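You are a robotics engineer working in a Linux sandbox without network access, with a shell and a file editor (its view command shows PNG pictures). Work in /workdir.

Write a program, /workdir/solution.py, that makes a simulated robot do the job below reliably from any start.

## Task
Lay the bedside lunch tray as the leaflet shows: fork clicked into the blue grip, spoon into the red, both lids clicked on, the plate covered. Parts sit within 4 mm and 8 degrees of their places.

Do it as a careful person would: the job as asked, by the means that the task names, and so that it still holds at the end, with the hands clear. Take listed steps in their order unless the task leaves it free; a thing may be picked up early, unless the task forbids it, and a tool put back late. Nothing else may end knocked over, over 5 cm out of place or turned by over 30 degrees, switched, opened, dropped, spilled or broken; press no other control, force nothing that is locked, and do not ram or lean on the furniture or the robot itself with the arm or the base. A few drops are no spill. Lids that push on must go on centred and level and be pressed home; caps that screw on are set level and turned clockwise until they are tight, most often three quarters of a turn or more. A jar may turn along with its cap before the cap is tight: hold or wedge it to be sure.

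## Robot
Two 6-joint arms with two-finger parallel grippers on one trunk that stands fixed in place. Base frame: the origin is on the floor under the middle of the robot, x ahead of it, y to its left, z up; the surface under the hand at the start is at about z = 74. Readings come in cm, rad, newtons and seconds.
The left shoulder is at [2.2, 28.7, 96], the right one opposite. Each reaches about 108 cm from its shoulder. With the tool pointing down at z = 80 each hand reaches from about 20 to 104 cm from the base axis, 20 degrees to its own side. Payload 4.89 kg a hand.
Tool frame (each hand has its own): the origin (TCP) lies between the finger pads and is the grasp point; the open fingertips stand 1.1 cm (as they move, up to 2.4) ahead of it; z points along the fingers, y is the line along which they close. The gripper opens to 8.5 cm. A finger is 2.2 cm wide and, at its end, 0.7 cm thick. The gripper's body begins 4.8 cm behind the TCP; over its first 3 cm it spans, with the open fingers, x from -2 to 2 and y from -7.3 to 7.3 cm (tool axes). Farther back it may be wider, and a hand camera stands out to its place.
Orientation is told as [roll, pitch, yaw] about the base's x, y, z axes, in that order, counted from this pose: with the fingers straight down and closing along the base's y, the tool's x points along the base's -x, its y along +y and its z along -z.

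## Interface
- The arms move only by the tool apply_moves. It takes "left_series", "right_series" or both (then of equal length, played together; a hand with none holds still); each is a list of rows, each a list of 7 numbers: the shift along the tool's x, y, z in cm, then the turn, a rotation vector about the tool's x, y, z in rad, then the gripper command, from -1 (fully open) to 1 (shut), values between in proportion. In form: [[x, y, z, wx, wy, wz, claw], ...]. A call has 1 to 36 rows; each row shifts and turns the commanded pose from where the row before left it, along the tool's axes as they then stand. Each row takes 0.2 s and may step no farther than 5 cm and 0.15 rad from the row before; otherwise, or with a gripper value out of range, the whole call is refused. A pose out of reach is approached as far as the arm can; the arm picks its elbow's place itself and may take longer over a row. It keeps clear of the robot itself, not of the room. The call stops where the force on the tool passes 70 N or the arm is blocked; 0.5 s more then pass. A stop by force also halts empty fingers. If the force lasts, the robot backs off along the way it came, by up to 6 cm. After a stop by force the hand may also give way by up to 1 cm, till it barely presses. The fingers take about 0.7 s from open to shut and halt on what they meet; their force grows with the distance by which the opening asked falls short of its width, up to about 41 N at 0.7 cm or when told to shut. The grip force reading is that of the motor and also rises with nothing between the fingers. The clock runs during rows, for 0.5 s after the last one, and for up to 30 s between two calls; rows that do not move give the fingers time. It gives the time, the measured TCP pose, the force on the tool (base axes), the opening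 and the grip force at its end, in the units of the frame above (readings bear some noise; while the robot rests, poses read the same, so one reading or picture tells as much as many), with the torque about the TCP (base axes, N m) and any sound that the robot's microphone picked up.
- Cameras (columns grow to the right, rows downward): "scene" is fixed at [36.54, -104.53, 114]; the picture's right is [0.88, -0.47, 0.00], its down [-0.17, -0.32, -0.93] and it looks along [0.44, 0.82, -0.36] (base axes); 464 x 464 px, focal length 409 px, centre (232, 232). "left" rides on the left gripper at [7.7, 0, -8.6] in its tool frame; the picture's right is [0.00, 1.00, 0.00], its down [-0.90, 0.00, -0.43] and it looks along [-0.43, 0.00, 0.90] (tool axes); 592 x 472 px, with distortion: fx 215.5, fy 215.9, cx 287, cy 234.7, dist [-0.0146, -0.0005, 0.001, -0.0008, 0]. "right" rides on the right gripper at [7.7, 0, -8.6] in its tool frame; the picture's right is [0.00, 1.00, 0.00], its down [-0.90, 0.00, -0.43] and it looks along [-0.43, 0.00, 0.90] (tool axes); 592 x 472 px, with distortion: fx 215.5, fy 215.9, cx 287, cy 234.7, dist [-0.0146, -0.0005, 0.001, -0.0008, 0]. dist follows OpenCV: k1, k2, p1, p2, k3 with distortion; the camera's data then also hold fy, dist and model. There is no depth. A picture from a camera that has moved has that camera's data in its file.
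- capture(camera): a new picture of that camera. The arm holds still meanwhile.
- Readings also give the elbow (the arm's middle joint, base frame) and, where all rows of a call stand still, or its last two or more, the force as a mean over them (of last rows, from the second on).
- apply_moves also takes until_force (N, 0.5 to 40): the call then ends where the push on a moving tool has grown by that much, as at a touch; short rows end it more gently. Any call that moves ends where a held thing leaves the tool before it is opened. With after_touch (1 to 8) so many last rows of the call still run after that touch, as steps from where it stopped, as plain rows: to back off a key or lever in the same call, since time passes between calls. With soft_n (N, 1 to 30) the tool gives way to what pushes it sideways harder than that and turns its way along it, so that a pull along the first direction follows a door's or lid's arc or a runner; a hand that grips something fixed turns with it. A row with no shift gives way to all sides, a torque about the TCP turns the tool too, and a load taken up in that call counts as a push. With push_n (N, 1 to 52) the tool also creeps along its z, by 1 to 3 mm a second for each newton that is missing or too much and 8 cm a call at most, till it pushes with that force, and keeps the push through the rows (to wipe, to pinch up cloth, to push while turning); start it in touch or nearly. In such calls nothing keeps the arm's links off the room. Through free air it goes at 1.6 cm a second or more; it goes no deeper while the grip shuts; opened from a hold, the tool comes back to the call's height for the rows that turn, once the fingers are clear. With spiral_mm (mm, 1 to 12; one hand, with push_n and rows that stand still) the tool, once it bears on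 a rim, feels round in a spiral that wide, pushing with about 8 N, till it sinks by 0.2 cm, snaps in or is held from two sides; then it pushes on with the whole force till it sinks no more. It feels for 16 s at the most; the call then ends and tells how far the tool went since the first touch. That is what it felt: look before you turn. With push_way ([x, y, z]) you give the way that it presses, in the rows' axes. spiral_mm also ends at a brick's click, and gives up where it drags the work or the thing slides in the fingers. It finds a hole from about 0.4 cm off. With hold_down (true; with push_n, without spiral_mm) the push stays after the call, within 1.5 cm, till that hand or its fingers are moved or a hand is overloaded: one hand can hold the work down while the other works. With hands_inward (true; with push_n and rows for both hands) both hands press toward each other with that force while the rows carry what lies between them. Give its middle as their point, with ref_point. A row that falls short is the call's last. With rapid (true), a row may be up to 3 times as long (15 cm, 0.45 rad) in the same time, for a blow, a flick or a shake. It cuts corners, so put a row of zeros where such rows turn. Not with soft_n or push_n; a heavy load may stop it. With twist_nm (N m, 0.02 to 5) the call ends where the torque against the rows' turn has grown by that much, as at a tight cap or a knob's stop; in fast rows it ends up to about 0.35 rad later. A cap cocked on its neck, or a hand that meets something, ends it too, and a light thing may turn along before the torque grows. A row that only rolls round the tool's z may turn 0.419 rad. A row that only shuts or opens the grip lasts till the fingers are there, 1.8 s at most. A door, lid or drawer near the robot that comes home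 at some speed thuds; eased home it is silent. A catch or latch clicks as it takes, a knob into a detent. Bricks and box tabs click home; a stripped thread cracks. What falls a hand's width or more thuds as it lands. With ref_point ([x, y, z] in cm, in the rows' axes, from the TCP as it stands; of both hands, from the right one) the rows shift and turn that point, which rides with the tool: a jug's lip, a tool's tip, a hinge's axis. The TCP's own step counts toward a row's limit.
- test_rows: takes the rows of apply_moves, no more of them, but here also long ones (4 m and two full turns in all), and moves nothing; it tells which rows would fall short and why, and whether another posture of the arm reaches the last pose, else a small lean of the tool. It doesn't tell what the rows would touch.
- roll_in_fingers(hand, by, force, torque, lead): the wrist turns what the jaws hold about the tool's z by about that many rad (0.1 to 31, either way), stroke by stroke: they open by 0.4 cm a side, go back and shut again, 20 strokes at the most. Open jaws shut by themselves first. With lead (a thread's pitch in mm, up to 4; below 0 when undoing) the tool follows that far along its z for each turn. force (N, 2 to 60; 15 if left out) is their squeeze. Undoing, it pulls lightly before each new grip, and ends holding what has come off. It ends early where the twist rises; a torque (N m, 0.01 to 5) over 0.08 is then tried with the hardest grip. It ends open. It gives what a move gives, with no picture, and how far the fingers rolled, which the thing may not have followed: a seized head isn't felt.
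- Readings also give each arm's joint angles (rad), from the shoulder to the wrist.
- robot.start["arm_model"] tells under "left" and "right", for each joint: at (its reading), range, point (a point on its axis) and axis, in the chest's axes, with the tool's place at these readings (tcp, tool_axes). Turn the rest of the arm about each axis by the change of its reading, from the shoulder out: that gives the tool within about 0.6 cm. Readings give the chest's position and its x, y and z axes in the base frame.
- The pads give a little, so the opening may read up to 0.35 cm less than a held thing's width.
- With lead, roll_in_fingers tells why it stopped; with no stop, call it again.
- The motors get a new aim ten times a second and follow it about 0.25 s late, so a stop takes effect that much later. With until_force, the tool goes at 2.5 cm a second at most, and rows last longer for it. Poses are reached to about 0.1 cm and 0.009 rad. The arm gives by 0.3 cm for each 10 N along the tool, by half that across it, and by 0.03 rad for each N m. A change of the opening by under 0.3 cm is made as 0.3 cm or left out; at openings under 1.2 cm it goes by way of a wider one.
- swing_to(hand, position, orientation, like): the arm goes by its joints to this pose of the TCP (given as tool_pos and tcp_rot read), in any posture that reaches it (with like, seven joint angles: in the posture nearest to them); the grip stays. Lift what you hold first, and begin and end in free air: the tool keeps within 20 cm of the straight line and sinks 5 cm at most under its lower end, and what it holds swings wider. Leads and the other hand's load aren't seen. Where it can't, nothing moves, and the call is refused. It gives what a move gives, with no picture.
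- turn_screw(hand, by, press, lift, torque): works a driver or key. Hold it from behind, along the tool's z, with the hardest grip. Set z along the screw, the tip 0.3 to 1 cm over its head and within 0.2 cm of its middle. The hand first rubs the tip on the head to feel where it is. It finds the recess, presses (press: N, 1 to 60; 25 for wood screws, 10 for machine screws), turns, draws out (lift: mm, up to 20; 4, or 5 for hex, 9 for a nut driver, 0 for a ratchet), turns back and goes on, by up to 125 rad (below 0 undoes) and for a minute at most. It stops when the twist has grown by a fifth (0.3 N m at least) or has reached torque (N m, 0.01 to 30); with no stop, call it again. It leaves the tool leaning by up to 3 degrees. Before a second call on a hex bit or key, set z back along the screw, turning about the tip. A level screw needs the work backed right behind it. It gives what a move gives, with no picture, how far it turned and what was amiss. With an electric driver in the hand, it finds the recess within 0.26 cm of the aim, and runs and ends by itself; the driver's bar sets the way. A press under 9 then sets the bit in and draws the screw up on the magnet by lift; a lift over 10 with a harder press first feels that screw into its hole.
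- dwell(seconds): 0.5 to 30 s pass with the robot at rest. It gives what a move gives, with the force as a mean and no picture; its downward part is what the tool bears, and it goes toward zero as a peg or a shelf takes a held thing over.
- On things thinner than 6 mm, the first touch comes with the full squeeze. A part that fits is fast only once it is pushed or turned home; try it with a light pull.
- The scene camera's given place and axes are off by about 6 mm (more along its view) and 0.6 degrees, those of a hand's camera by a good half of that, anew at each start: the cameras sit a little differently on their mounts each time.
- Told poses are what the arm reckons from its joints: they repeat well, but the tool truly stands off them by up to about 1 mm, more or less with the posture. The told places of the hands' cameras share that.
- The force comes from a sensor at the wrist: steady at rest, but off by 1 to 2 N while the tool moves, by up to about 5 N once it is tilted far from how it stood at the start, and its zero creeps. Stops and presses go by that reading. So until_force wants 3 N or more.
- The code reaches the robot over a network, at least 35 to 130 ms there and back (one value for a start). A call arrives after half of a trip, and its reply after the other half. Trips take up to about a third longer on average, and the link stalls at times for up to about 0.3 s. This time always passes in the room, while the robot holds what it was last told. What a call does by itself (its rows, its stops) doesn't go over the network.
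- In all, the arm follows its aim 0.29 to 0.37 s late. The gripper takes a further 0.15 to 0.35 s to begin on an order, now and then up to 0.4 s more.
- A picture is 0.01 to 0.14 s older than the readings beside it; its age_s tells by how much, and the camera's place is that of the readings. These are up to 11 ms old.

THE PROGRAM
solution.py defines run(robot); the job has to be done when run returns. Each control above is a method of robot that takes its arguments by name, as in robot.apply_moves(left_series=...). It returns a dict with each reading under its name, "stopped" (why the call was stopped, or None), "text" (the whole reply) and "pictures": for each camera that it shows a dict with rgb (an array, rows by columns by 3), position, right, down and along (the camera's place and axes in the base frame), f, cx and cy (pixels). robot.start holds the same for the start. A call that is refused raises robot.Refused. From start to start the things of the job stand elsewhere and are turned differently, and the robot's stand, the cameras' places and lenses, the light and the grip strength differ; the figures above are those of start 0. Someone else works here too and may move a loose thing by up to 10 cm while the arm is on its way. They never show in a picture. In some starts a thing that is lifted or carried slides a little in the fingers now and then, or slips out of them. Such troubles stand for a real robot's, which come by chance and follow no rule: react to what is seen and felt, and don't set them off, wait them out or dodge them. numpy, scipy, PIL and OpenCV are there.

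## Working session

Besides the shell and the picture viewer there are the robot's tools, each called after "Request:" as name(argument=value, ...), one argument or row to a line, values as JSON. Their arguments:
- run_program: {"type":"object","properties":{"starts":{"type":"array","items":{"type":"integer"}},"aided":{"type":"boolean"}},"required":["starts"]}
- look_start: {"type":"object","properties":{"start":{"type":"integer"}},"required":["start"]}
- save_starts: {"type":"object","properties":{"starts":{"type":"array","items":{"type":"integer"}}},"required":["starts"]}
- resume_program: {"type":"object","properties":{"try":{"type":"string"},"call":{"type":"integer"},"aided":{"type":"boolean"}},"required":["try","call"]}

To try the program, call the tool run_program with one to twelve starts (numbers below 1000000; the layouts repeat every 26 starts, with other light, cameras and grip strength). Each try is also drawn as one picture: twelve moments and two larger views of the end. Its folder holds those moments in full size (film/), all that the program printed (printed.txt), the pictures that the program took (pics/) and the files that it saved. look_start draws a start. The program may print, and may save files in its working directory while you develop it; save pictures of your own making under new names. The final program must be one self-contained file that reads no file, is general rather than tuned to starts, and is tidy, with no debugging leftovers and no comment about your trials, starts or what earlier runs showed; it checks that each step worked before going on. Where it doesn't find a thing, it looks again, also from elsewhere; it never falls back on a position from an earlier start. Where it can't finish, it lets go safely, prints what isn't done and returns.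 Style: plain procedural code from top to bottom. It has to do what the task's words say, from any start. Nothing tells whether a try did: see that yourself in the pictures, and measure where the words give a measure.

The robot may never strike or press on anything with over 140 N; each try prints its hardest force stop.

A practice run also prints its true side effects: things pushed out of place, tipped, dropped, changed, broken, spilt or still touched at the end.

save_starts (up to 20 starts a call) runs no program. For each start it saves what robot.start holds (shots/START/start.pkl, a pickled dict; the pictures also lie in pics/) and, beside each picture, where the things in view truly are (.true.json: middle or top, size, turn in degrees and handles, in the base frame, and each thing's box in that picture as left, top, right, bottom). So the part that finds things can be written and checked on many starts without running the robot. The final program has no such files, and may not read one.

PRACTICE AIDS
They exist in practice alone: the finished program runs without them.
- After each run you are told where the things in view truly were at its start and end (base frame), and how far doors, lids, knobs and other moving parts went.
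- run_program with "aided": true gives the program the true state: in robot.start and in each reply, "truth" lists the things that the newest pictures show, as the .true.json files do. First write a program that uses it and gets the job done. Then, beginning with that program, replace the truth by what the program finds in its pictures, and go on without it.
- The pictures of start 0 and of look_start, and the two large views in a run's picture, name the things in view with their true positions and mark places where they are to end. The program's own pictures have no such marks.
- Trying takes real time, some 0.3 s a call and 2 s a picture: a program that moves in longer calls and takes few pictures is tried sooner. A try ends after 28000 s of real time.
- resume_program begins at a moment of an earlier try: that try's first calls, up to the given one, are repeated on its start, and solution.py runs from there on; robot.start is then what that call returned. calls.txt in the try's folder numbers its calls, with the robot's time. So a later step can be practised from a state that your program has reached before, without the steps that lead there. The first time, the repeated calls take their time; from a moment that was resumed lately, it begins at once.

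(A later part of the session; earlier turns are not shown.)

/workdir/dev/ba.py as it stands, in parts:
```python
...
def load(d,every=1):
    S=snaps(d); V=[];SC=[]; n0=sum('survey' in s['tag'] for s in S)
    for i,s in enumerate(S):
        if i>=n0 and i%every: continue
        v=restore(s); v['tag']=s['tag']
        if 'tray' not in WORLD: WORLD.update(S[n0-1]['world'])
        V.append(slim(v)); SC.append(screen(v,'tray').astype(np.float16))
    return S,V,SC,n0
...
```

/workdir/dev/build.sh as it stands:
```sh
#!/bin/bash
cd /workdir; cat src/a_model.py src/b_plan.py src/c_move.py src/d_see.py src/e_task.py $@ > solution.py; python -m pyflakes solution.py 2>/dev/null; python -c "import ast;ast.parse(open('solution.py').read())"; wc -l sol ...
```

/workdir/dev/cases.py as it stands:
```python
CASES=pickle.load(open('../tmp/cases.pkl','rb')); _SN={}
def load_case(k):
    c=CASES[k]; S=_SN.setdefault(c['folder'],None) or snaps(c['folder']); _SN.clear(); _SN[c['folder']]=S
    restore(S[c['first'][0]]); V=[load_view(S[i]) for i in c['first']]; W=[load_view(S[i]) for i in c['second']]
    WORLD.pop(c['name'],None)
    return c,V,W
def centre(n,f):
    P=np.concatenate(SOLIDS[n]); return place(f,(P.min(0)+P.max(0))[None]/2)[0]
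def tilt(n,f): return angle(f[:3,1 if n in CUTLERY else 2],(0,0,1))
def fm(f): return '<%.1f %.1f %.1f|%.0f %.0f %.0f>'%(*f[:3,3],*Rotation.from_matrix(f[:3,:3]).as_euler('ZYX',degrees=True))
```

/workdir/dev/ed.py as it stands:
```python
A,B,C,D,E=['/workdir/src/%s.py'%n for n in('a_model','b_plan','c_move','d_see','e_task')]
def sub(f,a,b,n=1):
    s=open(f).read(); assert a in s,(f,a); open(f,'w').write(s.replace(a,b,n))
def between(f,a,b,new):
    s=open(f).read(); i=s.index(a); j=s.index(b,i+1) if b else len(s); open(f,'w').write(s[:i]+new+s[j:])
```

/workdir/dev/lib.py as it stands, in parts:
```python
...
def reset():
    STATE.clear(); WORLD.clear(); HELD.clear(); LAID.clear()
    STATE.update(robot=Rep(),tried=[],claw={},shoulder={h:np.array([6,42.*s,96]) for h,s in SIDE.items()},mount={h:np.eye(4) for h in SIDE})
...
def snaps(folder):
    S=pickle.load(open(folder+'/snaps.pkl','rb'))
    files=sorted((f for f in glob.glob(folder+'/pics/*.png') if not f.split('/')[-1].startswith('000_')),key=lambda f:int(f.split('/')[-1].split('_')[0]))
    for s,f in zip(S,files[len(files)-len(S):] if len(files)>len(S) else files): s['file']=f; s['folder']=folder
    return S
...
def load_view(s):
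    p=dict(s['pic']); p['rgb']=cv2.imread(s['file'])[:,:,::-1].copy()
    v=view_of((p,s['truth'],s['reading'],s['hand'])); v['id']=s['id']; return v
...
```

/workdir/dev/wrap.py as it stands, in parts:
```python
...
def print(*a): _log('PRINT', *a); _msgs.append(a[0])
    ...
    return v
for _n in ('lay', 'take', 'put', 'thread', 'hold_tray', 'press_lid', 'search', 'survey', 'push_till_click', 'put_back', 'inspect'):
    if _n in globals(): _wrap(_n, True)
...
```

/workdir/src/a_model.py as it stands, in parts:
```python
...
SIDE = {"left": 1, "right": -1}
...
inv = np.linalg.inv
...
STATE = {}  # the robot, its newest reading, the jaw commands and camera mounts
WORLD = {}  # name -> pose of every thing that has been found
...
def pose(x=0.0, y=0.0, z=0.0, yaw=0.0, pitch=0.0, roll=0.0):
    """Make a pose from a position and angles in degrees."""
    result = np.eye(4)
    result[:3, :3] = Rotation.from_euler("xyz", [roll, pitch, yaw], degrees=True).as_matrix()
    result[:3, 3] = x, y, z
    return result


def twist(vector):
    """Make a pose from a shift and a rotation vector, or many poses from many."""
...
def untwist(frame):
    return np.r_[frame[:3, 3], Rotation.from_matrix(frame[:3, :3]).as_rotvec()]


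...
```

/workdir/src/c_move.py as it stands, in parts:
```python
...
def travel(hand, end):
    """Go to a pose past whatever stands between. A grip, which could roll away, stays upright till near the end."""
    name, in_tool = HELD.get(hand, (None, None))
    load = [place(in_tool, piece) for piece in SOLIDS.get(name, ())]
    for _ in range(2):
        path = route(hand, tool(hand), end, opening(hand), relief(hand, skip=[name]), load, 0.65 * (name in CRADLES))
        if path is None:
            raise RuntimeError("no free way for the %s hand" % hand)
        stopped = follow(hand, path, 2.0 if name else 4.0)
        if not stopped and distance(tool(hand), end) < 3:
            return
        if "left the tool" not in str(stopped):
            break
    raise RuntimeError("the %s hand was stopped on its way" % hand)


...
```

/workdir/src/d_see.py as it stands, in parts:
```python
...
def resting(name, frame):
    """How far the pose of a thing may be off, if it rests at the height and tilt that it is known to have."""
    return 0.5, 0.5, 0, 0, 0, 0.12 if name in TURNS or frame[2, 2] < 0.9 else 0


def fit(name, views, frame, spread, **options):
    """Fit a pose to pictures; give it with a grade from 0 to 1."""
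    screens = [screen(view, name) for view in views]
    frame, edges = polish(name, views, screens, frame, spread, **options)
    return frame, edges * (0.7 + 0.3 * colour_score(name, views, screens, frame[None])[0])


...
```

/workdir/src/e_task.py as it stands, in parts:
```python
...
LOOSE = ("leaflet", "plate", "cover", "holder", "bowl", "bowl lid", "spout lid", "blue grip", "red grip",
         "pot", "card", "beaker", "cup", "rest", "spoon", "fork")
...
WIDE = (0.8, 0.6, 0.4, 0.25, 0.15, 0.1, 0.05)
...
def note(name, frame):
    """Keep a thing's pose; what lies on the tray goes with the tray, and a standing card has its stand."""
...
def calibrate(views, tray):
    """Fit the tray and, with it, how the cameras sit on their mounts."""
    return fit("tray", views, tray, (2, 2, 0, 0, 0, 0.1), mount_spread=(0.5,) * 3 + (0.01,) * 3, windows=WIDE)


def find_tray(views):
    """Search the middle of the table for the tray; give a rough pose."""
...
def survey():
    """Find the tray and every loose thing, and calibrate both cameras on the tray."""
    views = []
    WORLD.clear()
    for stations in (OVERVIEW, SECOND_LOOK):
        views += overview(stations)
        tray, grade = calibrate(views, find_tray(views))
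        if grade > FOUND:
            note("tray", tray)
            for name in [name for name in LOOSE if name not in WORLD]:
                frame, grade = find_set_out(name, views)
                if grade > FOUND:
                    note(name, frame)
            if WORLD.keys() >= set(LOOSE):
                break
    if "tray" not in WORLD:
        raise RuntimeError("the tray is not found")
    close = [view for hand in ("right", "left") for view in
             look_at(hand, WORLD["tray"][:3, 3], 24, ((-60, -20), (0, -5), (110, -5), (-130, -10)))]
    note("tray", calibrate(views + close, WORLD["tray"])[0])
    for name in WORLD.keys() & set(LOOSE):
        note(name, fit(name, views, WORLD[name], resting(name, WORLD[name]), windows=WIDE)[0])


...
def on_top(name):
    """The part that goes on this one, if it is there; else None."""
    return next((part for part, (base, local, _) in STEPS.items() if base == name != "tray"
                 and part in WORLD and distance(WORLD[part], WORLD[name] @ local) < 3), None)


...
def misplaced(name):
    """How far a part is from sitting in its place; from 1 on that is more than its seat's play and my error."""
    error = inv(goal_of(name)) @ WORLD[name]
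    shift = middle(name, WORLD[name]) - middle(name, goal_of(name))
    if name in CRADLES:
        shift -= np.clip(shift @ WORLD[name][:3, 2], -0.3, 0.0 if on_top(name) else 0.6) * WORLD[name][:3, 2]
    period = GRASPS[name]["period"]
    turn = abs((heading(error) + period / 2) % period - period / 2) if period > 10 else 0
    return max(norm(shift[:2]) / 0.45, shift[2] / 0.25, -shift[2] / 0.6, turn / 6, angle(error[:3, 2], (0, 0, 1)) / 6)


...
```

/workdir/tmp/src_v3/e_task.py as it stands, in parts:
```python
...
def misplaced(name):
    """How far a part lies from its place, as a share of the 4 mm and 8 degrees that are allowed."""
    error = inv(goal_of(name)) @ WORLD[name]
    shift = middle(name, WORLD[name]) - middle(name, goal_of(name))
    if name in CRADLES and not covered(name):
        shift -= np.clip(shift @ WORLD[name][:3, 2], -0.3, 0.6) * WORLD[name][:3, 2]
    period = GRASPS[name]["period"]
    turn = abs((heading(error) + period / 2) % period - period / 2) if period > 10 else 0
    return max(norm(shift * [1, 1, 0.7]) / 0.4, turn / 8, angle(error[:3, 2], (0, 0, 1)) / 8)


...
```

```bash
cd /workdir/dev; python - <<'EOF'
from ed import *
sub(E,"-0.3, 0.0 if on_top(name) else 0.6)","-0.3, 0.6)")
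sub(E,"from 1 on that is more than its seat's play and my error.","over 1 is more than the play of its seat explains.")
EOF
cat t_surv.py; cat t_search.py; (time python t_dry.py 0 1 2 3 4 5 6 7 8 9 10 11 12 ) > ../tmp/dry1.txt 2>&1 & (time python t_surv.py '022_start11[148]') 2>&1 | tail; wait; cat ../tmp/dry1.txt | cut -c1-330
```

```text
from lib import *
TN={v:k for k,v in tw.NAMES.items()}; TN.update({'blue grip':'weighted grip','red grip':'weighted grip'})
def centre(n,f):
    P=np.concatenate(SOLIDS[n]); return place(f,(P.min(0)+P.max(0))[None]/2)[0]
for d in sorted(sum((glob.glob('../runs/'+a) for a in sys.argv[1:]),[])):
    S=snaps(d)[:8]; reset(); V=[load_view(s) for s in S]; T=[t for s in S for t in s['truth'] or []]; t0=time.time()
    tray,g=calibrate(V,find_tray(V)); note('tray',tray); out=['tray %.2f'%g]
    for n in LOOSE:
        f,g=find_set_out(n,V); c=[t['centre'] for t in T if t['name']==TN.get(n)]
        e=min(norm((centre(n,f)-x)[:2]) for x in c) if c else -1
        out.append('%s %.2f%s'%(n,g,' e%.1f!!'%e if e>.6 else ''))
        if g>FOUND: note(n,f)
    print(d[8:],', '.join(out),'%.0fs'%(time.time()-t0),flush=True)
exec(open('lib.py').read()); exec(open('cases.py').read())
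ks=range(int(sys.argv[1]),len(CASES),2) if sys.argv[2]=='all' else map(int,sys.argv[1:]); out={}
for k in ks:
    c,V,W=load_case(k); n=c['name']; t=c['truth']
    if norm((c['last']-t['centre'])[:2])>20: continue
    t0=time.time(); f,g=find_fallen(n,V,pose(*c['last'][:2],78)@pose(*-middle(n)))
    e=norm(centre(n,f)-t['centre']); out[k]=f
    print(k,n,'g%.2f e%.2f tilt %.0f/%d %.0fs'%(g,e,tilt(n,f),t['tilt'],time.time()-t0),'BAD' if e>.5 else '',flush=True)
pickle.dump(out,open('../tmp/found%s.pkl'%sys.argv[1],'wb'))
022_start111 tray 0.81, leaflet 0.63 e2.0!!, plate 0.75, cover 0.64, holder 0.71, bowl 0.69, bowl lid 0.76, spout lid 0.62, blue grip 0.80, red grip 0.81, pot 0.67, card 0.69, beaker 0.72, cup 0.81, rest 0.76 e0.8!!, spoon 0.80, fork 0.72 79s
022_start114 tray 0.62, leaflet 0.51, plate 0.58 e1.0!!, cover 0.46 e0.9!!, holder 0.60 e0.9!!, bowl 0.50 e0.7!!, bowl lid 0.66 e0.7!!, spout lid 0.58 e0.8!!, blue grip 0.55 e0.6!!, red grip 0.58, pot 0.69 e0.8!!, card 0.58 e0.8!!, beaker 0.66 e0.9!!, cup 0.58 e0.8!!, rest 0.69, spoon 0.69 e0.8!!, fork 0.66 e0.7!! 70s
022_start118 tray 0.76, leaflet 0.57 e2.4!!, plate 0.71, cover 0.65, holder 0.61, bowl 0.74, bowl lid 0.73, spout lid 0.62, blue grip 0.81, red grip 0.75, pot 0.73, card 0.64, beaker 0.71, cup 0.69, rest 0.74 e1.0!!, spoon 0.77, fork 0.76 68s

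real	3m38.158s
user	3m23.577s
sys	0m1.701s
0 blg r57/3.7/6 reg r56/5.1/7 fo r50/5.2/6 sp r45/4.8/6 po r46/5.1/7 cu l22/3.9/4 ca l18/3.7/4 pl r21/3.8/4 co l42/4.4/6 bo r36/3.8/5 bol r61/4.4/8 ho r17/3.6/4 be r39/4.1/8 spl r25/8.7/13 [] set() 230 1691 21
1 blg l75/3.0/6 reg l64/4.3/7 fo r53/5.7/8 sp r46/5.6/7 po r19/3.3/5 cu r33/3.9/7 ca l20/3.7/4 pl l24/3.7/4 co l56/3.9/6 bo r36/3.6/4 bol r66/4.6/8 ho r19/3.5/4 be r25/5.4/8 spl r49/5.6/13 [] set() 232 1685 21
2 blg l62/3.1/6 reg l52/3.1/6 fo r50/4.8/6 sp r54/5.2/7 po r49/3.8/5 cu r32/3.6/4 ca l47/3.7/4 pl l37/4.8/6 co l52/5.2/6 bo r37/4.2/6 bol r59/6.2/8 ho r50/6.6/8 be r57/6.3/8 spl r45/8.7/13 [] set() 235 1915 21
3 blg l64/4.0/6 reg l74/4.6/6 fo r37/4.3/6 sp r33/4.2/6 po r19/3.5/5 cu r18/3.1/4 ca r21/3.5/4 pl l35/2.9/4 co l40/4.6/6 bo r49/3.2/4 bol r39/5.0/8 ho r36/3.3/4 be r44/4.0/8 spl r26/8.3/13 [] set() 232 1692 19
4 blg r32/3.9/6 reg l66/4.9/6 fo r50/4.7/6 sp r44/4.3/6 po r16/3.6/5 cu r28/2.9/4 ca l14/4.0/4 pl l35/3.6/4 co l37/4.8/6 bo r29/3.1/4 bol r50/4.1/8 ho r42/3.5/5 be r34/4.5/8 spl r37/6.5/13 [] set() 233 1670 21
5 blg r59/4.2/6 reg r62/4.8/7 fo r52/5.2/7 sp r49/4.6/6 po r13/3.8/5 cu l22/3.8/4 ca l15/4.0/4 pl l24/3.6/4 co l40/4.4/6 bo r29/3.7/4 bol r40/4.8/8 ho r20/3.5/4 be r36/4.3/8 spl r31/7.6/13 [] set() 231 1656 18
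6 blg l58/4.5/6 reg l63/5.0/6 fo r49/5.5/7 sp r46/5.3/7 po r15/3.6/5 cu r24/3.1/4 ca l20/3.5/4 pl l28/3.5/4 co l39/4.7/6 bo r35/3.6/4 bol r42/4.7/8 ho r20/3.4/4 be r36/4.3/8 spl r35/6.9/13 [] set() 232 1696 19
7 blg r61/3.1/6 reg r64/3.6/7 fo r51/5.2/7 sp r49/5.3/6 po r28/4.0/5 cu r15/3.4/4 ca r11/4.1/4 pl r27/3.7/4 co l42/4.4/6 bo r42/3.3/4 bol r53/4.3/8 ho r19/3.6/4 be r38/4.2/8 spl r26/8.5/13 [] set() 230 1676 19
8 blg r52/4.7/6 reg r64/3.6/7 fo r46/5.1/6 sp r41/4.6/6 po r18/3.5/5 cu r16/3.2/4 ca l12/4.0/4 pl r24/3.7/4 co l42/4.4/6 bo r39/3.5/4 bol r53/4.3/8 ho r23/3.3/4 be r37/4.5/8 spl r23/9.5/13 [] set() 230 1662 20
9 blg l60/4.5/6 reg l65/3.9/7 fo r47/5.0/6 sp r41/4.2/6 po r31/3.5/5 cu r43/4.7/6 ca l17/4.0/4 pl l16/3.4/4 co l41/4.5/6 bo r27/3.2/4 bol r33/4.8/8 ho r40/2.8/4 be r28/4.9/8 spl r50/6.0/13 [] set() 231 1668 20
10 blg l62/5.0/7 reg r56/5.0/7 fo r49/5.3/7 sp r42/4.6/6 po r55/3.9/5 cu r20/3.1/4 ca l13/4.0/4 pl l23/3.7/4 co l40/4.6/6 bo r40/3.1/4 bol r42/4.7/8 ho r24/3.2/4 be r43/4.0/8 spl r35/6.7/13 [] set() 232 1665 19
11 blg l57/3.2/6 reg l68/4.7/6 fo r49/5.4/7 sp r49/4.8/7 po r28/3.5/5 cu r24/4.0/6 ca l13/4.1/4 pl l37/3.0/4 co l38/4.7/6 bo r35/3.4/4 bol r52/4.3/8 ho r21/3.4/4 be r36/4.3/8 spl r38/6.5/13 [] set() 232 1703 18
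12 blg r58/4.0/6 reg l72/4.1/7 fo r46/5.3/7 sp r42/5.1/6 po r16/3.5/5 cu r55/4.4/7 ca l14/4.0/4 pl r25/3.6/4 co l38/4.7/6 bo r43/3.6/5 bol r43/6.8/8 ho r18/3.6/4 be r23/5.7/8 spl r27/8.1/13 [] set() 232 1693 20

real	4m16.145s
user	3m59.613s
sys	0m6.235s
```

```bash
cd /workdir/dev; cat > t_cal4.py <<'EOF'
from lib import *
import lib
CACHE='../tmp/rough.pkl'; RO=pickle.load(open(CACHE,'rb')) if os.path.exists(CACHE) else {}
for d in sorted(sum((glob.glob('../runs/'+a) for a in sys.argv[1:]),[])):
    if not os.path.exists(d+'/snaps.pkl'): continue
    S=[s for s in snaps(d) if 'survey' in s['tag']]; reset(); V=[load_view(s) for s in S[:8]]; T=[t for s in S for t in s['truth'] or []]
    t=[t for t in T if t['name']=='bedside tray'][0]
    if d not in RO: RO[d]=find_tray(V); pickle.dump(RO,open(CACHE,'wb'))
    tray,g=calibrate(V,RO[d]); o='%s rough %s ov %s %.2f'%(d[8:],(RO[d][:2,3]-t['centre'][:2]).round(1),(tray[:2,3]-t['centre'][:2]).round(2),g)
    m0={h:untwist(STATE['mount'][h]) for h in SIDE}
    WORLD.update(S[-1]['world']); note('tray',tray); C=[load_view(s) for s in S if s['tag'].startswith('look_at')]
    tray,g=calibrate(V+C,tray)
    print(o,'all',(tray[:2,3]-t['centre'][:2]).round(2),'%.2f'%g,'d ov',[(m0[h]-untwist(STATE['mount'][h]))[:3].round(1) for h in SIDE],'d run',[(untwist(S and snaps(d)[-1]['mount'][h])-untwist(STATE['mount'][h]))[:3].round(2) for h in SIDE],flush=True)
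EOF
python t_cal4.py '022_*' '021_*' '020_*' | sed 's/array//g'
```

```text
020_start0 rough [-0.4 -0.2] ov [ 0.53 -0.16] 0.69 all [0.03 0.07] 0.68 d ov [([-0.3,  0.4,  0.3]), ([-0.2,  0.2,  0.2])] d run [([0.03, 0.1 , 0.06]), ([0.08, 0.05, 0.01])]
020_start1 rough [-0.5  0.1] ov [ 0.2  -0.01] 0.79 all [0.06 0.02] 0.80 d ov [([-0.,  0.,  0.]), ([-0. ,  0.1,  0.1])] d run [([0.03, 0.01, 0.01]), ([0.01, 0.01, 0.01])]
020_start4 rough [-0.4 -0.1] ov [ 0.28 -0.37] 0.77 all [ 0.04 -0.13] 0.78 d ov [([-0.3,  0.1,  0.1]), ([-0.2,  0.1,  0.1])] d run [([0.05, 0.02, 0.02]), ([0.02, 0.02, 0.  ])]
021_start0 rough [-0.4 -0.2] ov [ 0.51 -0.18] 0.70 all [0.04 0.08] 0.68 d ov [([-0.3,  0.4,  0.2]), ([-0.2,  0.2,  0.2])] d run [([0.01, 0.  , 0.01]), ([-0.02,  0.01, -0.02])]
021_start10 rough [-0.4  0.2] ov [ 0.32 -0.01] 0.80 all [-0.03 -0.07] 0.75 d ov [([-0. ,  0.1,  0.1]), ([0.2, 0.1, 0.2])] d run [([-0.02,  0.02, -0.03]), ([-0.  ,  0.  , -0.01])]
021_start2 rough [-0.1  0. ] ov [0.49 0.11] 0.69 all [0.03 0.1 ] 0.73 d ov [([0.1, 0.3, 0.3]), ([0. , 0.3, 0.4])] d run [([ 0.,  0., -0.]), ([-0.01,  0.02, -0.01])]
021_start3 rough [0.  0.5] ov [0.34 0.15] 0.77 all [-0.05  0.  ] 0.80 d ov [([0.2, 0.2, 0.2]), ([0.1, 0.1, 0.2])] d run [([-0.02,  0.02, -0.01]), ([-0.01,  0.02, -0.01])]
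021_start5 rough [-0.6  0.5] ov [ 0.31 -0.02] 0.75 all [-0.01  0.08] 0.77 d ov [([0.1, 0.2, 0.3]), ([-0.1,  0.2,  0.2])] d run [([ 0.01,  0.01, -0.01]), ([-0.01,  0.  , -0.02])]
021_start6 rough [-0.4  0.5] ov [ 0.41 -0.02] 0.80 all [0.09 0.05] 0.81 d ov [([-0.1,  0.3,  0.2]), ([0. , 0.1, 0.1])] d run [([-0.01,  0.02, -0.01]), ([ 0.  ,  0.01, -0.01])]
022_start111 rough [0.1 0.5] ov [ 0.45 -0.  ] 0.81 all [ 0.11 -0.  ] 0.72 d ov [([-0.1, -0. ,  0.1]), ([0.1, 0.2, 0.2])] d run [([-0.13,  0.02, -0.1 ]), ([-0.03, -0.07, -0.07])]
022_start114 rough [-0.4  0.2] ov [ 0.32 -0.9 ] 0.62 all [-0.02 -0.11] 0.73 d ov [([0.7, 0.4, 0.7]), ([-0.8,  0.2,  0.3])] d run [([ 0.44,  0.05, -0.14]), ([-0.02,  0.02, -0.  ])]
022_start118 rough [-0.3  0.1] ov [0.06 0.33] 0.76 all [0.01 0.03] 0.74 d ov [([0.3, 0.1, 0.2]), ([ 0.3, -0.1,  0.1])] d run [([-0.01,  0.02,  0.01]), ([-0.01,  0.01, -0.02])]
022_start119 rough [-0.4  0.5] ov [0.35 0.16] 0.75 all [-0.01 -0.08] 0.77 d ov [([0.3, 0.1, 0.2]), ([0.2, 0.2, 0.2])] d run [([0.  , 0.02, 0.  ]), ([-0.01,  0.01, -0.01])]
022_start120 rough [0.1 0. ] ov [0.67 0.03] 0.80 all [0.11 0.04] 0.76 d ov [([-0.1,  0.3,  0.3]), ([0.1, 0.3, 0.3])] d run [([-0.02,  0.02, -0.04]), ([ 0.01,  0.03, -0.01])]
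022_start121 rough [-0.2  0.2] ov [0.15 0.14] 0.75 all [-0.05 -0.09] 0.73 d ov [([0.4, 0.2, 0.2]), ([0.1, 0.2, 0.2])] d run [([-0.01,  0.02, -0.01]), ([ 0.01, -0.  , -0.03])]
022_start122 rough [-0.5  0.7] ov [0.53 0.28] 0.80 all [0.01 0.03] 0.79 d ov [([0.3, 0.4, 0.3]), ([0.3, 0.3, 0.3])] d run [([-0.01,  0.02, -0.01]), ([ 0.01,  0.01, -0.02])]
```

```bash
cd /workdir/dev; cat > t_cal5.py <<'EOF'
from lib import *
RO=pickle.load(open('../tmp/rough.pkl','rb'))
for d in sorted(sum((glob.glob('../runs/'+a) for a in sys.argv[1:]),[])):
    if not os.path.exists(d+'/snaps.pkl'): continue
    A=snaps(d); S=[s for s in A if 'survey' in s['tag']]; reset(); V=[load_view(s) for s in S]; T=[t for s in S for t in s['truth'] or []]
    t=[t for t in T if t['name']=='bedside tray'][0]; WORLD.update(S[-1]['world']); rng=np.random.default_rng(1)
    for k in range(5):
        STATE['mount']={h:twist(rng.normal(size=6)*(.3,.3,.3,.005,.005,.005)*(k>1)) for h in SIDE} if k else dict(A[-1]['mount'])
        tray=pose(*rng.normal(size=2)*.3*(k>1))@WORLD['tray']; o=[]
        for it in range(2):
            tray,g=calibrate(V,tray); o.append('%s %.3f %s %s'%((tray[:2,3]-t['centre'][:2]).round(2),g,*[untwist(STATE['mount'][h])[:3].round(2) for h in SIDE]))
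        print(d[8:],k,*o,sep=' | ',flush=True)
EOF
python t_cal5.py '022_start11[14]' 022_start121 020_start0
```

```text
020_start0 | 0 | [0.02 0.07] 0.627 [0.31 0.37 0.83] [0.15 0.18 0.48] | [0.02 0.07] 0.626 [0.31 0.37 0.83] [0.15 0.18 0.48]
020_start0 | 1 | [0.02 0.08] 0.622 [0.32 0.36 0.83] [0.15 0.2  0.49] | [0.02 0.07] 0.626 [0.31 0.37 0.83] [0.15 0.18 0.48]
020_start0 | 2 | [0.02 0.08] 0.627 [0.32 0.34 0.83] [0.14 0.23 0.52] | [0.02 0.07] 0.626 [0.31 0.37 0.83] [0.15 0.18 0.48]
020_start0 | 3 | [0.03 0.07] 0.619 [0.31 0.37 0.82] [0.15 0.18 0.48] | [0.02 0.07] 0.626 [0.31 0.37 0.83] [0.15 0.18 0.48]
020_start0 | 4 | [0.02 0.07] 0.620 [0.31 0.37 0.83] [0.15 0.18 0.48] | [0.02 0.07] 0.626 [0.31 0.37 0.83] [0.15 0.18 0.48]
022_start111 | 0 | [ 0.09 -0.02] 0.718 [-0.    0.23 -0.36] [-0.01  0.05 -0.23] | [ 0.07 -0.05] 0.727 [-0.04  0.24 -0.37] [-0.02  0.02 -0.25]
022_start111 | 1 | [ 0.11 -0.  ] 0.716 [ 0.02  0.22 -0.36] [-0.01  0.08 -0.2 ] | [ 0.07 -0.05] 0.727 [-0.04  0.24 -0.37] [-0.02  0.02 -0.25]
022_start111 | 2 | [0.12 0.01] 0.717 [ 0.02  0.21 -0.36] [-0.    0.09 -0.2 ] | [ 0.07 -0.04] 0.727 [-0.04  0.24 -0.37] [-0.02  0.02 -0.25]
022_start111 | 3 | [ 0.07 -0.05] 0.724 [-0.04  0.24 -0.37] [-0.02  0.02 -0.25] | [ 0.07 -0.05] 0.728 [-0.05  0.24 -0.37] [-0.02  0.02 -0.25]
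022_start111 | 4 | [0.12 0.  ] 0.717 [ 0.02  0.21 -0.36] [-0.01  0.08 -0.2 ] | [ 0.07 -0.05] 0.727 [-0.04  0.24 -0.37] [-0.02  0.02 -0.25]
022_start114 | 0 | [-0.02 -0.11] 0.736 [ 0.25 -0.19 -0.06] [-0.02  0.22 -0.32] | [-0.02 -0.11] 0.736 [ 0.24 -0.2  -0.06] [-0.02  0.22 -0.32]
022_start114 | 1 | [-0.02 -0.11] 0.736 [ 0.25 -0.2  -0.06] [-0.02  0.22 -0.32] | [-0.02 -0.11] 0.736 [ 0.24 -0.19 -0.06] [-0.02  0.22 -0.32]
022_start114 | 2 | [-0.02 -0.11] 0.736 [ 0.25 -0.2  -0.06] [-0.02  0.22 -0.32] | [-0.02 -0.11] 0.736 [ 0.24 -0.19 -0.06] [-0.02  0.22 -0.32]
022_start114 | 3 | [-0.02 -0.11] 0.731 [ 0.24 -0.19 -0.06] [-0.02  0.22 -0.32] | [-0.02 -0.11] 0.736 [ 0.24 -0.19 -0.06] [-0.02  0.22 -0.32]
022_start114 | 4 | [-0.02 -0.11] 0.734 [ 0.24 -0.2  -0.06] [-0.02  0.22 -0.32] | [-0.02 -0.11] 0.736 [ 0.24 -0.2  -0.06] [-0.02  0.22 -0.32]
022_start121 | 0 | [-0.05 -0.09] 0.727 [-0.35 -0.08  0.47] [-0.21 -0.13 -0.46] | [-0.05 -0.09] 0.727 [-0.35 -0.08  0.47] [-0.21 -0.13 -0.46]
022_start121 | 1 | [-0.05 -0.09] 0.728 [-0.35 -0.08  0.47] [-0.21 -0.13 -0.46] | [-0.05 -0.09] 0.727 [-0.35 -0.08  0.47] [-0.21 -0.13 -0.46]
022_start121 | 2 | [-0.05 -0.09] 0.727 [-0.35 -0.08  0.47] [-0.21 -0.13 -0.46] | [-0.05 -0.09] 0.727 [-0.35 -0.08  0.47] [-0.21 -0.13 -0.46]
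022_start121 | 3 | [-0.05 -0.09] 0.725 [-0.35 -0.08  0.47] [-0.21 -0.13 -0.46] | [-0.05 -0.09] 0.727 [-0.35 -0.08  0.47] [-0.21 -0.13 -0.46]
022_start121 | 4 | [-0.05 -0.09] 0.728 [-0.35 -0.08  0.47] [-0.21 -0.13 -0.45] | [-0.05 -0.09] 0.727 [-0.35 -0.08  0.47] [-0.21 -0.13 -0.46]
```

```bash
cd /workdir/dev; python - <<'EOF'
from ed import *
sub(E,'''    note("tray", calibrate(views + close, WORLD["tray"])[0])
    for name in WORLD.keys() & set(LOOSE):
        note(name, fit(name, views, WORLD[name], resting(name, WORLD[name]), windows=WIDE)[0])
''','''    for _ in range(2):
        note("tray", calibrate(views + close, WORLD["tray"])[0])
    for name in [name for name in LOOSE if name in WORLD]:
        frame = WORLD["tray"] @ inv(tray) @ WORLD[name]
        note(name, fit(name, views, frame, resting(name, frame), windows=WIDE)[0])
''')
sub('wrap.py',"'put_back', 'inspect')","'put_back', 'inspect', 'set_aside')")
EOF
(python t_search.py 0 all > ../tmp/s0.txt 2>&1 &  python t_search.py 1 all > ../tmp/s1.txt 2>&1; wait); cat ../tmp/s0.txt ../tmp/s1.txt | sort -n
```

```text
0 red grip g0.88 e0.13 tilt 91/90 4s 
1 fork g0.62 e0.10 tilt 89/87 22s 
2 spoon g0.58 e11.69 tilt 88/90 21s BAD
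3 pot g0.77 e0.10 tilt 0/0 5s 
4 cup g0.61 e0.12 tilt 7/3 15s 
5 card g0.78 e0.20 tilt 8/8 3s 
6 plate g0.73 e0.19 tilt 0/0 3s 
7 bowl g0.70 e0.14 tilt 1/0 4s 
8 holder g0.69 e0.13 tilt 17/18 4s 
9 card g0.89 e0.13 tilt 77/106 3s 
10 plate g0.10 e0.39 tilt 27/0 3s 
11 blue grip g0.92 e0.08 tilt 90/90 4s 
13 fork g0.63 e0.15 tilt 96/89 22s 
14 cup g0.72 e0.12 tilt 81/83 15s 
15 card g0.84 e0.13 tilt 1/1 3s 
16 plate g0.70 e0.15 tilt 0/0 4s 
17 beaker g0.85 e0.04 tilt 0/0 5s 
18 blue grip g0.86 e0.05 tilt 84/96 4s 
19 fork g0.48 e0.69 tilt 93/88 17s BAD
20 pot g0.77 e0.07 tilt 0/0 5s 
21 spoon g0.74 e0.26 tilt 91/90 5s 
22 cup g0.75 e0.12 tilt 1/0 4s 
23 cup g0.74 e0.12 tilt 21/22 4s 
24 cup g0.74 e0.14 tilt 8/7 4s 
25 card g0.77 e0.06 tilt 94/88 4s 
26 fork g0.61 e0.20 tilt 89/90 20s 
27 plate g0.74 e0.12 tilt 0/0 3s 
28 plate g0.67 e0.09 tilt 4/5 4s 
29 holder g0.69 e0.09 tilt 22/21 10s 
30 beaker g0.80 e0.06 tilt 91/91 6s 
31 beaker g0.79 e0.11 tilt 88/88 5s 
32 beaker g0.84 e0.05 tilt 0/0 6s 
33 spout lid g0.62 e0.12 tilt 1/0 3s 
34 red grip g0.84 e0.06 tilt 0/0 4s 
35 fork g0.70 e0.11 tilt 91/90 22s 
36 spoon g0.75 e0.13 tilt 91/90 6s 
37 spout lid g0.75 e0.09 tilt 1/0 3s 
39 plate g0.71 e0.08 tilt 5/5 4s 
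40 bowl g0.73 e0.10 tilt 0/0 3s 
41 holder g0.74 e0.16 tilt 0/0 4s 
42 red grip g0.92 e0.19 tilt 90/90 4s 
43 pot g0.84 e0.12 tilt 85/85 4s 
44 card g0.82 e0.08 tilt 0/0 3s 
45 plate g0.67 e0.15 tilt 0/0 4s 
46 bowl g0.81 e0.14 tilt 0/0 4s 
47 holder g0.75 e0.15 tilt 7/7 4s 
48 blue grip g0.92 e0.06 tilt 114/66 8s 
49 red grip g0.93 e0.12 tilt 90/90 4s 
50 spoon g0.81 e0.19 tilt 91/90 6s 
51 fork g0.80 e0.03 tilt 91/90 5s 
52 pot g0.86 e0.06 tilt 1/0 5s 
53 card g0.82 e0.13 tilt 94/90 3s 
54 plate g0.76 e0.04 tilt 0/0 3s 
```

```bash
cd /workdir; cp -r src tmp/src_v4; dev/build.sh dev/wrap.py
```

```text
1584 solution.py
```

Request:
run_program(
  starts=[112,113,115,116,117,121,123,124],
  aided=true,
)

```text
start 112: the program ran to its end; ended at 875 s after 508 calls; force stops 0; side effects: none; picture: runs/023_start112/film.png
truly, at the start (base frame, cm): bedside tray middle [68.8, -10.2, 75.5], turned -92.0 degrees; lipped plate middle [61.6, 22.6, 75.6], turned -92.0 degrees; pea soup bowl middle [94.4, -38.4, 76.3], turned -30.0 degrees; two-handled holder middle [79.6, -44.3, 76.5], turned 112.0 degrees; peach dessert pot middle [90.1, -19.7, 76.2], turned 89.0 degrees; tablet cup middle [93.1, -4.7, 75.5], turned -50.0 degrees; plate cover middle [90.7, 28.4, 76.8], turned 129.0 degrees; feeding beaker middle [68.7, -54.7, 78.6], turned -33.0 degrees; diet card middle [88.3, 9.4, 77.3], turned -74.0 degrees; weighted grip middle [57.2, 35.9, 79.0], turned -113.0 degrees; weighted grip middle [72.5, 42.2, 79.0], turned 162.0 degrees; short fork middle [54.7, -48.3, 75.8], turned -2.0 degrees; short spoon middle [59.7, -48.2, 75.5], turned -2.0 degrees; soup bowl lid middle [95.5, -55.3, 75.5], turned 50.0 degrees; spout lid middle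 [64.5, -36.0, 75.7], turned -88.0 degrees; cutlery rest middle [57.2, -47.6, 74.7], turned -92.0 degrees
truly, at the end (base frame, cm): bedside tray middle [68.8, -10.2, 75.5], turned -92.0 degrees; lipped plate middle [65.3, 0.5, 76.3], turned -92.0 degrees; pea soup bowl middle [60.4, -24.5, 77.1], turned -32.0 degrees; two-handled holder middle [76.2, -23.0, 77.2], turned 88.0 degrees; peach dessert pot middle [78.6, -11.8, 76.9], turned 88.0 degrees; tablet cup middle [78.9, -4.4, 76.2], turned -11.0 degrees; plate cover middle [65.3, 0.3, 79.9], turned 128.0 degrees; feeding beaker middle [76.3, -22.9, 79.7], turned -36.0 degrees; diet card middle [79.3, 4.1, 77.2], turned -92.0 degrees; weighted grip middle [60.7, -11.8, 76.6], turned -92.0 degrees; weighted grip middle [60.5, -16.5, 76.6], turned 88.0 degrees; short fork middle [67.6, -12.0, 76.8], turned 88.0 degrees; short spoon middle [67.1, -16.7, 76.5], turned 88.0 degrees; soup bowl lid middle [60.4, -24.5, 80.2], turned 48.0 degrees; spout lid middle [76.3, -22.9, 85.0], turned -90.0 degrees; cutlery rest middle [57.3, -47.6, 74.7], turned -92.0 degrees
0 problems; the tray is laid cpu 116

start 113: the program ran to its end; ended at 1118 s after 584 calls; force stops 0; side effects: none; picture: runs/023_start113/film.png
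truly, at the start (base frame, cm): bedside tray middle [65.2, -0.6, 75.5], turned -89.0 degrees; lipped plate middle [56.1, 35.2, 75.6], turned 12.0 degrees; pea soup bowl middle [77.9, -26.9, 76.3], turned -91.0 degrees; two-handled holder middle [87.2, -47.3, 76.5], turned -47.0 degrees; peach dessert pot middle [92.5, -21.9, 76.2], turned -68.0 degrees; tablet cup middle [55.2, -27.2, 75.5], turned 107.0 degrees; plate cover middle [82.4, 40.7, 76.8], turned -167.0 degrees; feeding beaker middle [91.1, -31.4, 78.6], turned 34.0 degrees; diet card middle [86.0, 4.9, 77.3], turned -110.0 degrees; weighted grip middle [53.5, 52.1, 79.0], turned 31.0 degrees; weighted grip middle [64.6, 49.2, 79.0], turned -155.0 degrees; short fork middle [56.2, -42.2, 75.8], turned 7.0 degrees; short spoon middle [61.1, -41.4, 75.5], turned 7.0 degrees; soup bowl lid middle [73.2, -41.4, 75.5], turned -163.0 degrees; spout lid middle [45.2, -19.9, 75.7], turned 69.0 degrees; cutlery rest middle [58.6, -41.2, 74.7], turned -83.0 degrees
truly, at the end (base frame, cm): bedside tray middle [65.2, -0.6, 75.5], turned -89.0 degrees; lipped plate middle [61.1, 9.7, 76.3], turned -90.0 degrees; pea soup bowl middle [57.5, -15.3, 77.1], turned -90.0 degrees; two-handled holder middle [73.2, -13.1, 77.2], turned -90.0 degrees; peach dessert pot middle [75.1, -1.7, 76.9], turned -87.0 degrees; tablet cup middle [74.8, 5.6, 76.2], turned 143.0 degrees; plate cover middle [61.0, 9.7, 79.9], turned -165.0 degrees; feeding beaker middle [73.2, -13.0, 79.7], turned 35.0 degrees; diet card middle [74.9, 13.9, 77.2], turned -89.0 degrees; weighted grip middle [57.1, -2.6, 76.6], turned 91.0 degrees; weighted grip middle [57.2, -7.4, 76.6], turned -90.0 degrees; short fork middle [64.0, -2.5, 76.7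], turned 91.0 degrees; short spoon middle [63.8, -7.4, 76.5], turned 90.0 degrees; soup bowl lid middle [57.5, -15.3, 80.2], turned -160.0 degrees; spout lid middle [73.2, -13.0, 85.0], turned -92.0 degrees; cutlery rest middle [58.6, -41.2, 74.7], turned -83.0 degrees
3 problems; the tray is laid cpu 143

start 115: the program ran to its end; ended at 987 s after 524 calls; force stops 0; side effects: none; picture: runs/023_start115/film.png
truly, at the start (base frame, cm): bedside tray middle [75.7, 0.4, 75.5], turned -90.0 degrees; lipped plate middle [65.5, 34.6, 75.6], turned 106.0 degrees; pea soup bowl middle [86.8, -33.0, 76.3], turned -89.0 degrees; two-handled holder middle [77.1, -30.3, 76.5], turned -97.0 degrees; peach dessert pot middle [97.4, -22.3, 76.2], turned 21.0 degrees; tablet cup middle [97.7, -5.9, 75.5], turned 68.0 degrees; plate cover middle [93.1, 37.8, 76.8], turned 59.0 degrees; feeding beaker middle [76.9, -43.6, 78.6], turned -51.0 degrees; diet card middle [95.4, 8.7, 77.3], turned -76.0 degrees; weighted grip middle [70.9, 49.0, 79.0], turned 38.0 degrees; weighted grip middle [67.1, 54.6, 79.0], turned -165.0 degrees; short fork middle [62.6, -41.0, 75.8], turned -23.0 degrees; short spoon middle [67.3, -42.7, 75.5], turned -23.0 degrees; soup bowl lid middle [102.0, -43.5, 75.5], turned -6.0 degrees; spout lid middle [63.5, -27.6, 75.7], turned 176.0 degrees; cutlery rest middle [65.2, -41.3, 74.7], turned -113.0 degrees
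truly, at the end (base frame, cm): bedside tray middle [75.7, 0.4, 75.5], turned -90.0 degrees; lipped plate middle [71.6, 10.9, 76.3], turned -88.0 degrees; pea soup bowl middle [67.8, -14.2, 77.1], turned -88.0 degrees; two-handled holder middle [83.5, -11.9, 77.2], turned -89.0 degrees; peach dessert pot middle [85.5, -0.6, 76.9], turned 22.0 degrees; tablet cup middle [85.4, 6.7, 76.2], turned 118.0 degrees; plate cover middle [71.6, 10.9, 79.9], turned 59.0 degrees; feeding beaker middle [83.5, -11.8, 79.7], turned -51.0 degrees; diet card middle [85.5, 15.1, 77.2], turned -90.0 degrees; weighted grip middle [67.7, -1.5, 76.6], turned -90.0 degrees; weighted grip middle [67.7, -6.3, 76.6], turned -90.0 degrees; short fork middle [74.6, -1.4, 76.7], turned 90.0 degrees; short spoon middle [74.3, -6.2, 76.5], turned 90.0 degrees; soup bowl lid middle [67.8, -14.2, 80.2], turned -6.0 degrees; spout lid middle [83.5, -11.8, 85.0], turned -90.0 degrees; cutlery rest middle [65.2, -41.3, 74.7], turned -113.0 degrees
0 problems; the tray is laid cpu 130

start 116: the program ran to its end; ended at 863 s after 482 calls; force stops 0; side effects: none; picture: runs/023_start116/film.png
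truly, at the start (base frame, cm): bedside tray middle [61.3, -6.6, 75.5], turned -92.0 degrees; lipped plate middle [56.0, 28.0, 75.6], turned -84.0 degrees; pea soup bowl middle [89.1, -30.8, 76.3], turned 91.0 degrees; two-handled holder middle [74.8, -34.9, 76.5], turned 92.0 degrees; peach dessert pot middle [83.3, -5.1, 76.2], turned 49.0 degrees; tablet cup middle [88.2, -42.3, 75.5], turned -13.0 degrees; plate cover middle [78.9, 25.4, 76.8], turned -96.0 degrees; feeding beaker middle [54.8, -33.5, 78.6], turned -116.0 degrees; diet card middle [83.8, 8.8, 77.3], turned -113.0 degrees; weighted grip middle [61.4, 41.3, 79.0], turned -47.0 degrees; weighted grip middle [59.9, 50.7, 79.0], turned -132.0 degrees; short fork middle [60.5, -49.0, 75.8], turned 0.0 degrees; short spoon middle [65.5, -48.7, 75.5], turned 0.0 degrees; soup bowl lid middle [75.3, -50.6, 75.5], turned -20.0 degrees; spout lid middle [64.3, -36.0, 75.7], turned 53.0 degrees; cutlery rest middle [63.0, -48.3, 74.7], turned -90.0 degrees
truly, at the end (base frame, cm): bedside tray middle [61.3, -6.6, 75.5], turned -92.0 degrees; lipped plate middle [57.6, 4.0, 76.3], turned -93.0 degrees; pea soup bowl middle [52.8, -20.9, 77.1], turned 89.0 degrees; two-handled holder middle [68.8, -19.3, 77.2], turned 88.0 degrees; peach dessert pot middle [71.1, -8.2, 76.9], turned 47.0 degrees; tablet cup middle [71.3, -0.7, 76.2], turned -15.0 degrees; plate cover middle [57.6, 4.0, 79.9], turned -98.0 degrees; feeding beaker middle [68.8, -19.3, 79.7], turned -118.0 degrees; diet card middle [71.8, 7.5, 77.2], turned -92.0 degrees; weighted grip middle [53.1, -8.1, 76.6], turned -92.0 degrees; weighted grip middle [53.0, -13.0, 76.6], turned -92.0 degrees; short fork middle [60.0, -8.4, 76.7],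 turned 88.0 degrees; short spoon middle [59.6, -13.2, 76.5], turned 88.0 degrees; soup bowl lid middle [52.8, -20.9, 80.2], turned -22.0 degrees; spout lid middle [68.8, -19.3, 85.0], turned -94.0 degrees; cutlery rest middle [63.0, -48.3, 74.7], turned -90.0 degrees
0 problems; the tray is laid cpu 118

start 117: the program ran to its end; ended at 955 s after 526 calls; force stops 0; side effects: none; picture: runs/023_start117/film.png
truly, at the start (base frame, cm): bedside tray middle [68.5, -9.4, 75.5], turned -93.0 degrees; lipped plate middle [61.9, 23.4, 75.6], turned -78.0 degrees; pea soup bowl middle [82.5, -39.3, 76.3], turned -84.0 degrees; two-handled holder middle [88.3, -54.2, 76.5], turned 12.0 degrees; peach dessert pot middle [89.5, -9.5, 76.2], turned 69.0 degrees; tablet cup middle [92.7, -21.7, 75.5], turned -174.0 degrees; plate cover middle [89.2, 27.7, 76.8], turned -61.0 degrees; feeding beaker middle [71.5, -53.3, 78.6], turned -156.0 degrees; diet card middle [92.9, 6.7, 77.3], turned -70.0 degrees; weighted grip middle [79.7, 43.6, 79.0], turned -40.0 degrees; weighted grip middle [69.0, 43.5, 79.0], turned 133.0 degrees; short fork middle [55.5, -51.5, 75.8], turned -12.0 degrees; short spoon middle [60.5, -52.3, 75.5], turned -12.0 degrees; soup bowl lid middle [97.4, -41.2, 75.5], turned -123.0 degrees; spout lid middle [57.5, -37.1, 75.7], turned -106.0 degrees; cutlery rest middle [58.1, -51.3, 74.7], turned -102.0 degrees
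truly, at the end (base frame, cm): bedside tray middle [68.5, -9.4, 75.5], turned -93.0 degrees; lipped plate middle [65.2, 1.2, 76.3], turned -93.0 degrees; pea soup bowl middle [59.9, -23.6, 77.1], turned -87.0 degrees; two-handled holder middle [75.8, -22.2, 77.2], turned 87.0 degrees; peach dessert pot middle [78.3, -11.1, 76.9], turned 67.0 degrees; tablet cup middle [78.6, -3.7, 76.2], turned -116.0 degrees; plate cover middle [65.1, 1.4, 79.9], turned -64.0 degrees; feeding beaker middle [75.8, -22.1, 79.7], turned -158.0 degrees; diet card middle [79.2, 4.6, 77.2], turned -93.0 degrees; weighted grip middle [60.3, -10.7, 76.6], turned 87.0 degrees; weighted grip middle [60.1, -15.6, 76.6], turned 87.0 degrees; short fork middle [67.2, -11.0, 76.8], turned 87.0 degrees; short spoon middle [66.7, -15.9, 76.5], turned 87.0 degrees; soup bowl lid middle [59.9, -23.6, 80.2], turned -125.0 degrees; spout lid middle [75.8, -22.1, 85.0], turned -89.0 degrees; cutlery rest middle [58.1, -51.3, 74.7], turned -102.0 degrees
1 problems; the tray is laid cpu 121

start 121: the program ran to its end; ended at 1139 s after 637 calls; force stops 0; side effects: none; picture: runs/023_start121/film.png
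truly, at the start (base frame, cm): bedside tray middle [65.7, 1.5, 75.5], turned -89.0 degrees; lipped plate middle [55.0, 31.7, 75.6], turned -89.0 degrees; pea soup bowl middle [87.1, -28.5, 76.3], turned -176.0 degrees; two-handled holder middle [69.2, -33.7, 76.5], turned -81.0 degrees; peach dessert pot middle [88.0, -7.2, 76.2], turned -92.0 degrees; tablet cup middle [85.6, 5.9, 75.5], turned 142.0 degrees; plate cover middle [82.8, 32.5, 76.8], turned -93.0 degrees; feeding beaker middle [54.0, -25.9, 78.6], turned 66.0 degrees; diet card middle [84.5, 15.7, 77.3], turned -75.0 degrees; weighted grip middle [59.5, 48.5, 79.0], turned -65.0 degrees; weighted grip middle [66.3, 45.8, 79.0], turned -108.0 degrees; short fork middle [49.1, -42.8, 75.8], turned -3.0 degrees; short spoon middle [54.1, -42.8, 75.5], turned -3.0 degrees; soup bowl lid middle [84.1, -44.1, 75.5], turned -88.0 degrees; spout lid middle [72.1, -50.1, 75.7], turned -20.0 degrees; card stand middle [84.5, 15.7, 75.0], turned -75.0 degrees
truly, at the end (base frame, cm): bedside tray middle [65.7, 1.5, 75.5], turned -89.0 degrees; lipped plate middle [61.6, 11.9, 76.3], turned -86.0 degrees; pea soup bowl middle [57.8, -13.3, 77.1], turned -173.0 degrees; two-handled holder middle [73.7, -11.0, 77.2], turned -88.0 degrees; peach dessert pot middle [75.6, 0.4, 76.9], turned -94.0 degrees; tablet cup middle [75.5, 7.8, 76.2], turned 123.0 degrees; plate cover middle [61.7, 12.0, 79.9], turned -94.0 degrees; feeding beaker middle [73.8, -11.0, 79.7], turned 68.0 degrees; diet card middle [75.5, 16.2, 77.2], turned -88.0 degrees; weighted grip middle [57.6, -0.3, 76.6], turned -89.0 degrees; weighted grip middle [57.7, -5.2, 76.6], turned -89.0 degrees; short fork middle [64.5, -0.2, 76.8],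 turned 91.0 degrees; short spoon middle [64.3, -5.1, 76.5], turned 91.0 degrees; soup bowl lid middle [57.8, -13.3, 80.2], turned -88.0 degrees; spout lid middle [73.8, -11.0, 85.0], turned -91.0 degrees; cutlery rest middle [51.6, -42.2, 74.7], turned -93.0 degrees
3 problems; the tray is laid cpu 154

start 123: the program ran to its end; ended at 1166 s after 622 calls; force stops 0; side effects: none; picture: runs/023_start123/film.png
truly, at the start (base frame, cm): bedside tray middle [69.4, 6.5, 75.5], turned -89.0 degrees; lipped plate middle [61.3, 38.4, 75.6], turned -92.0 degrees; pea soup bowl middle [82.9, -23.5, 76.3], turned 169.0 degrees; two-handled holder middle [72.8, -26.3, 76.5], turned -87.0 degrees; peach dessert pot middle [92.8, -20.2, 76.2], turned 102.0 degrees; tablet cup middle [63.7, -19.0, 75.5], turned 98.0 degrees; plate cover middle [80.9, 46.5, 76.8], turned 3.0 degrees; feeding beaker middle [75.8, -44.3, 78.6], turned 36.0 degrees; diet card middle [89.2, 18.1, 77.3], turned -112.0 degrees; weighted grip middle [57.4, 53.7, 79.0], turned 128.0 degrees; weighted grip middle [80.4, 33.4, 79.0], turned -175.0 degrees; short fork middle [59.1, -38.2, 75.8], turned -15.0 degrees; short spoon middle [64.0, -39.3, 75.5], turned -15.0 degrees; soup bowl lid middle [93.2, -37.2, 75.5], turned -2.0 degrees; spout lid middle [55.6, -22.8, 75.7], turned 4.0 degrees; card stand middle [89.2, 18.1, 75.0], turned -112.0 degrees
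truly, at the end (base frame, cm): bedside tray middle [69.4, 6.5, 75.5], turned -89.0 degrees; lipped plate middle [65.3, 16.9, 76.3], turned -89.0 degrees; pea soup bowl middle [61.5, -8.3, 77.1], turned 169.0 degrees; two-handled holder middle [77.2, -5.9, 77.2], turned -90.0 degrees; peach dessert pot middle [79.1, 5.3, 76.9], turned 103.0 degrees; tablet cup middle [79.1, 12.8, 76.2], turned 99.0 degrees; plate cover middle [65.3, 16.8, 79.9], turned 1.0 degrees; feeding beaker middle [77.2, -5.9, 79.7], turned 34.0 degrees; diet card middle [79.3, 21.1, 77.2], turned -90.0 degrees; weighted grip middle [61.3, 4.7, 76.6], turned 91.0 degrees; weighted grip middle [61.3, -0.2, 76.6], turned 91.0 degrees; short fork middle [68.2, 4.7, 76.8], turned 91.0 degrees; short spoon middle [68.0, 0.0, 76.5], turned 91.0 degrees; soup bowl lid middle [61.5, -8.3, 80.2], turned -3.0 degrees; spout lid middle [77.2, -5.9, 85.0], turned -92.0 degrees; cutlery rest middle [61.8, -38.1, 74.7], turned -105.0 degrees
2 problems; the tray is laid cpu 144

start 124: the program ran to its end; ended at 912 s after 488 calls; force stops 0; side effects: none; picture: runs/023_start124/film.png
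truly, at the start (base frame, cm): bedside tray middle [74.1, 4.7, 75.5], turned -90.0 degrees; lipped plate middle [67.1, 37.9, 75.6], turned 125.0 degrees; pea soup bowl middle [88.0, -29.2, 76.3], turned -107.0 degrees; two-handled holder middle [76.8, -28.0, 76.5], turned -85.0 degrees; peach dessert pot middle [99.8, -37.0, 76.2], turned -10.0 degrees; tablet cup middle [100.6, -25.5, 75.5], turned 174.0 degrees; plate cover middle [95.4, 37.1, 76.8], turned 177.0 degrees; feeding beaker middle [76.3, -41.2, 78.6], turned 165.0 degrees; diet card middle [93.2, 9.7, 77.3], turned -88.0 degrees; weighted grip middle [65.3, 54.2, 79.0], turned 110.0 degrees; weighted grip middle [92.2, 24.0, 79.0], turned -9.0 degrees; short fork middle [61.9, -28.2, 75.8], turned -30.0 degrees; short spoon middle [66.3, -30.5, 75.5], turned -30.0 degrees; soup bowl lid middle [97.4, -49.6, 75.5], turned -142.0 degrees; spout lid middle [94.1, -15.8, 75.7], turned -67.0 degrees; card stand middle [93.2, 9.7, 75.0], turned -88.0 degrees
truly, at the end (base frame, cm): bedside tray middle [74.1, 4.7, 75.5], turned -90.0 degrees; lipped plate middle [70.1, 15.2, 76.3], turned -88.0 degrees; pea soup bowl middle [66.2, -9.9, 77.1], turned -108.0 degrees; two-handled holder middle [82.0, -7.8, 77.2], turned -92.0 degrees; peach dessert pot middle [83.8, 3.4, 76.9], turned -9.0 degrees; tablet cup middle [83.9, 10.8, 76.2], turned -135.0 degrees; plate cover middle [70.2, 15.2, 79.9], turned 177.0 degrees; feeding beaker middle [82.0, -7.8, 79.7], turned 165.0 degrees; diet card middle [84.0, 19.2, 77.2], turned -90.0 degrees; weighted grip middle [66.0, 2.9, 76.6], turned 90.0 degrees; weighted grip middle [66.0, -1.8, 76.6], turned -90.0 degrees; short fork middle [72.9, 2.9, 76.7],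 turned 90.0 degrees; short spoon middle [72.6, -1.8, 76.5], turned 90.0 degrees; soup bowl lid middle [66.2, -9.9, 80.2], turned -143.0 degrees; spout lid middle [82.0, -7.8, 85.0], turned -89.0 degrees; cutlery rest middle [64.4, -28.8, 74.7], turned -120.0 degrees
0 problems; the tray is laid cpu 113
```

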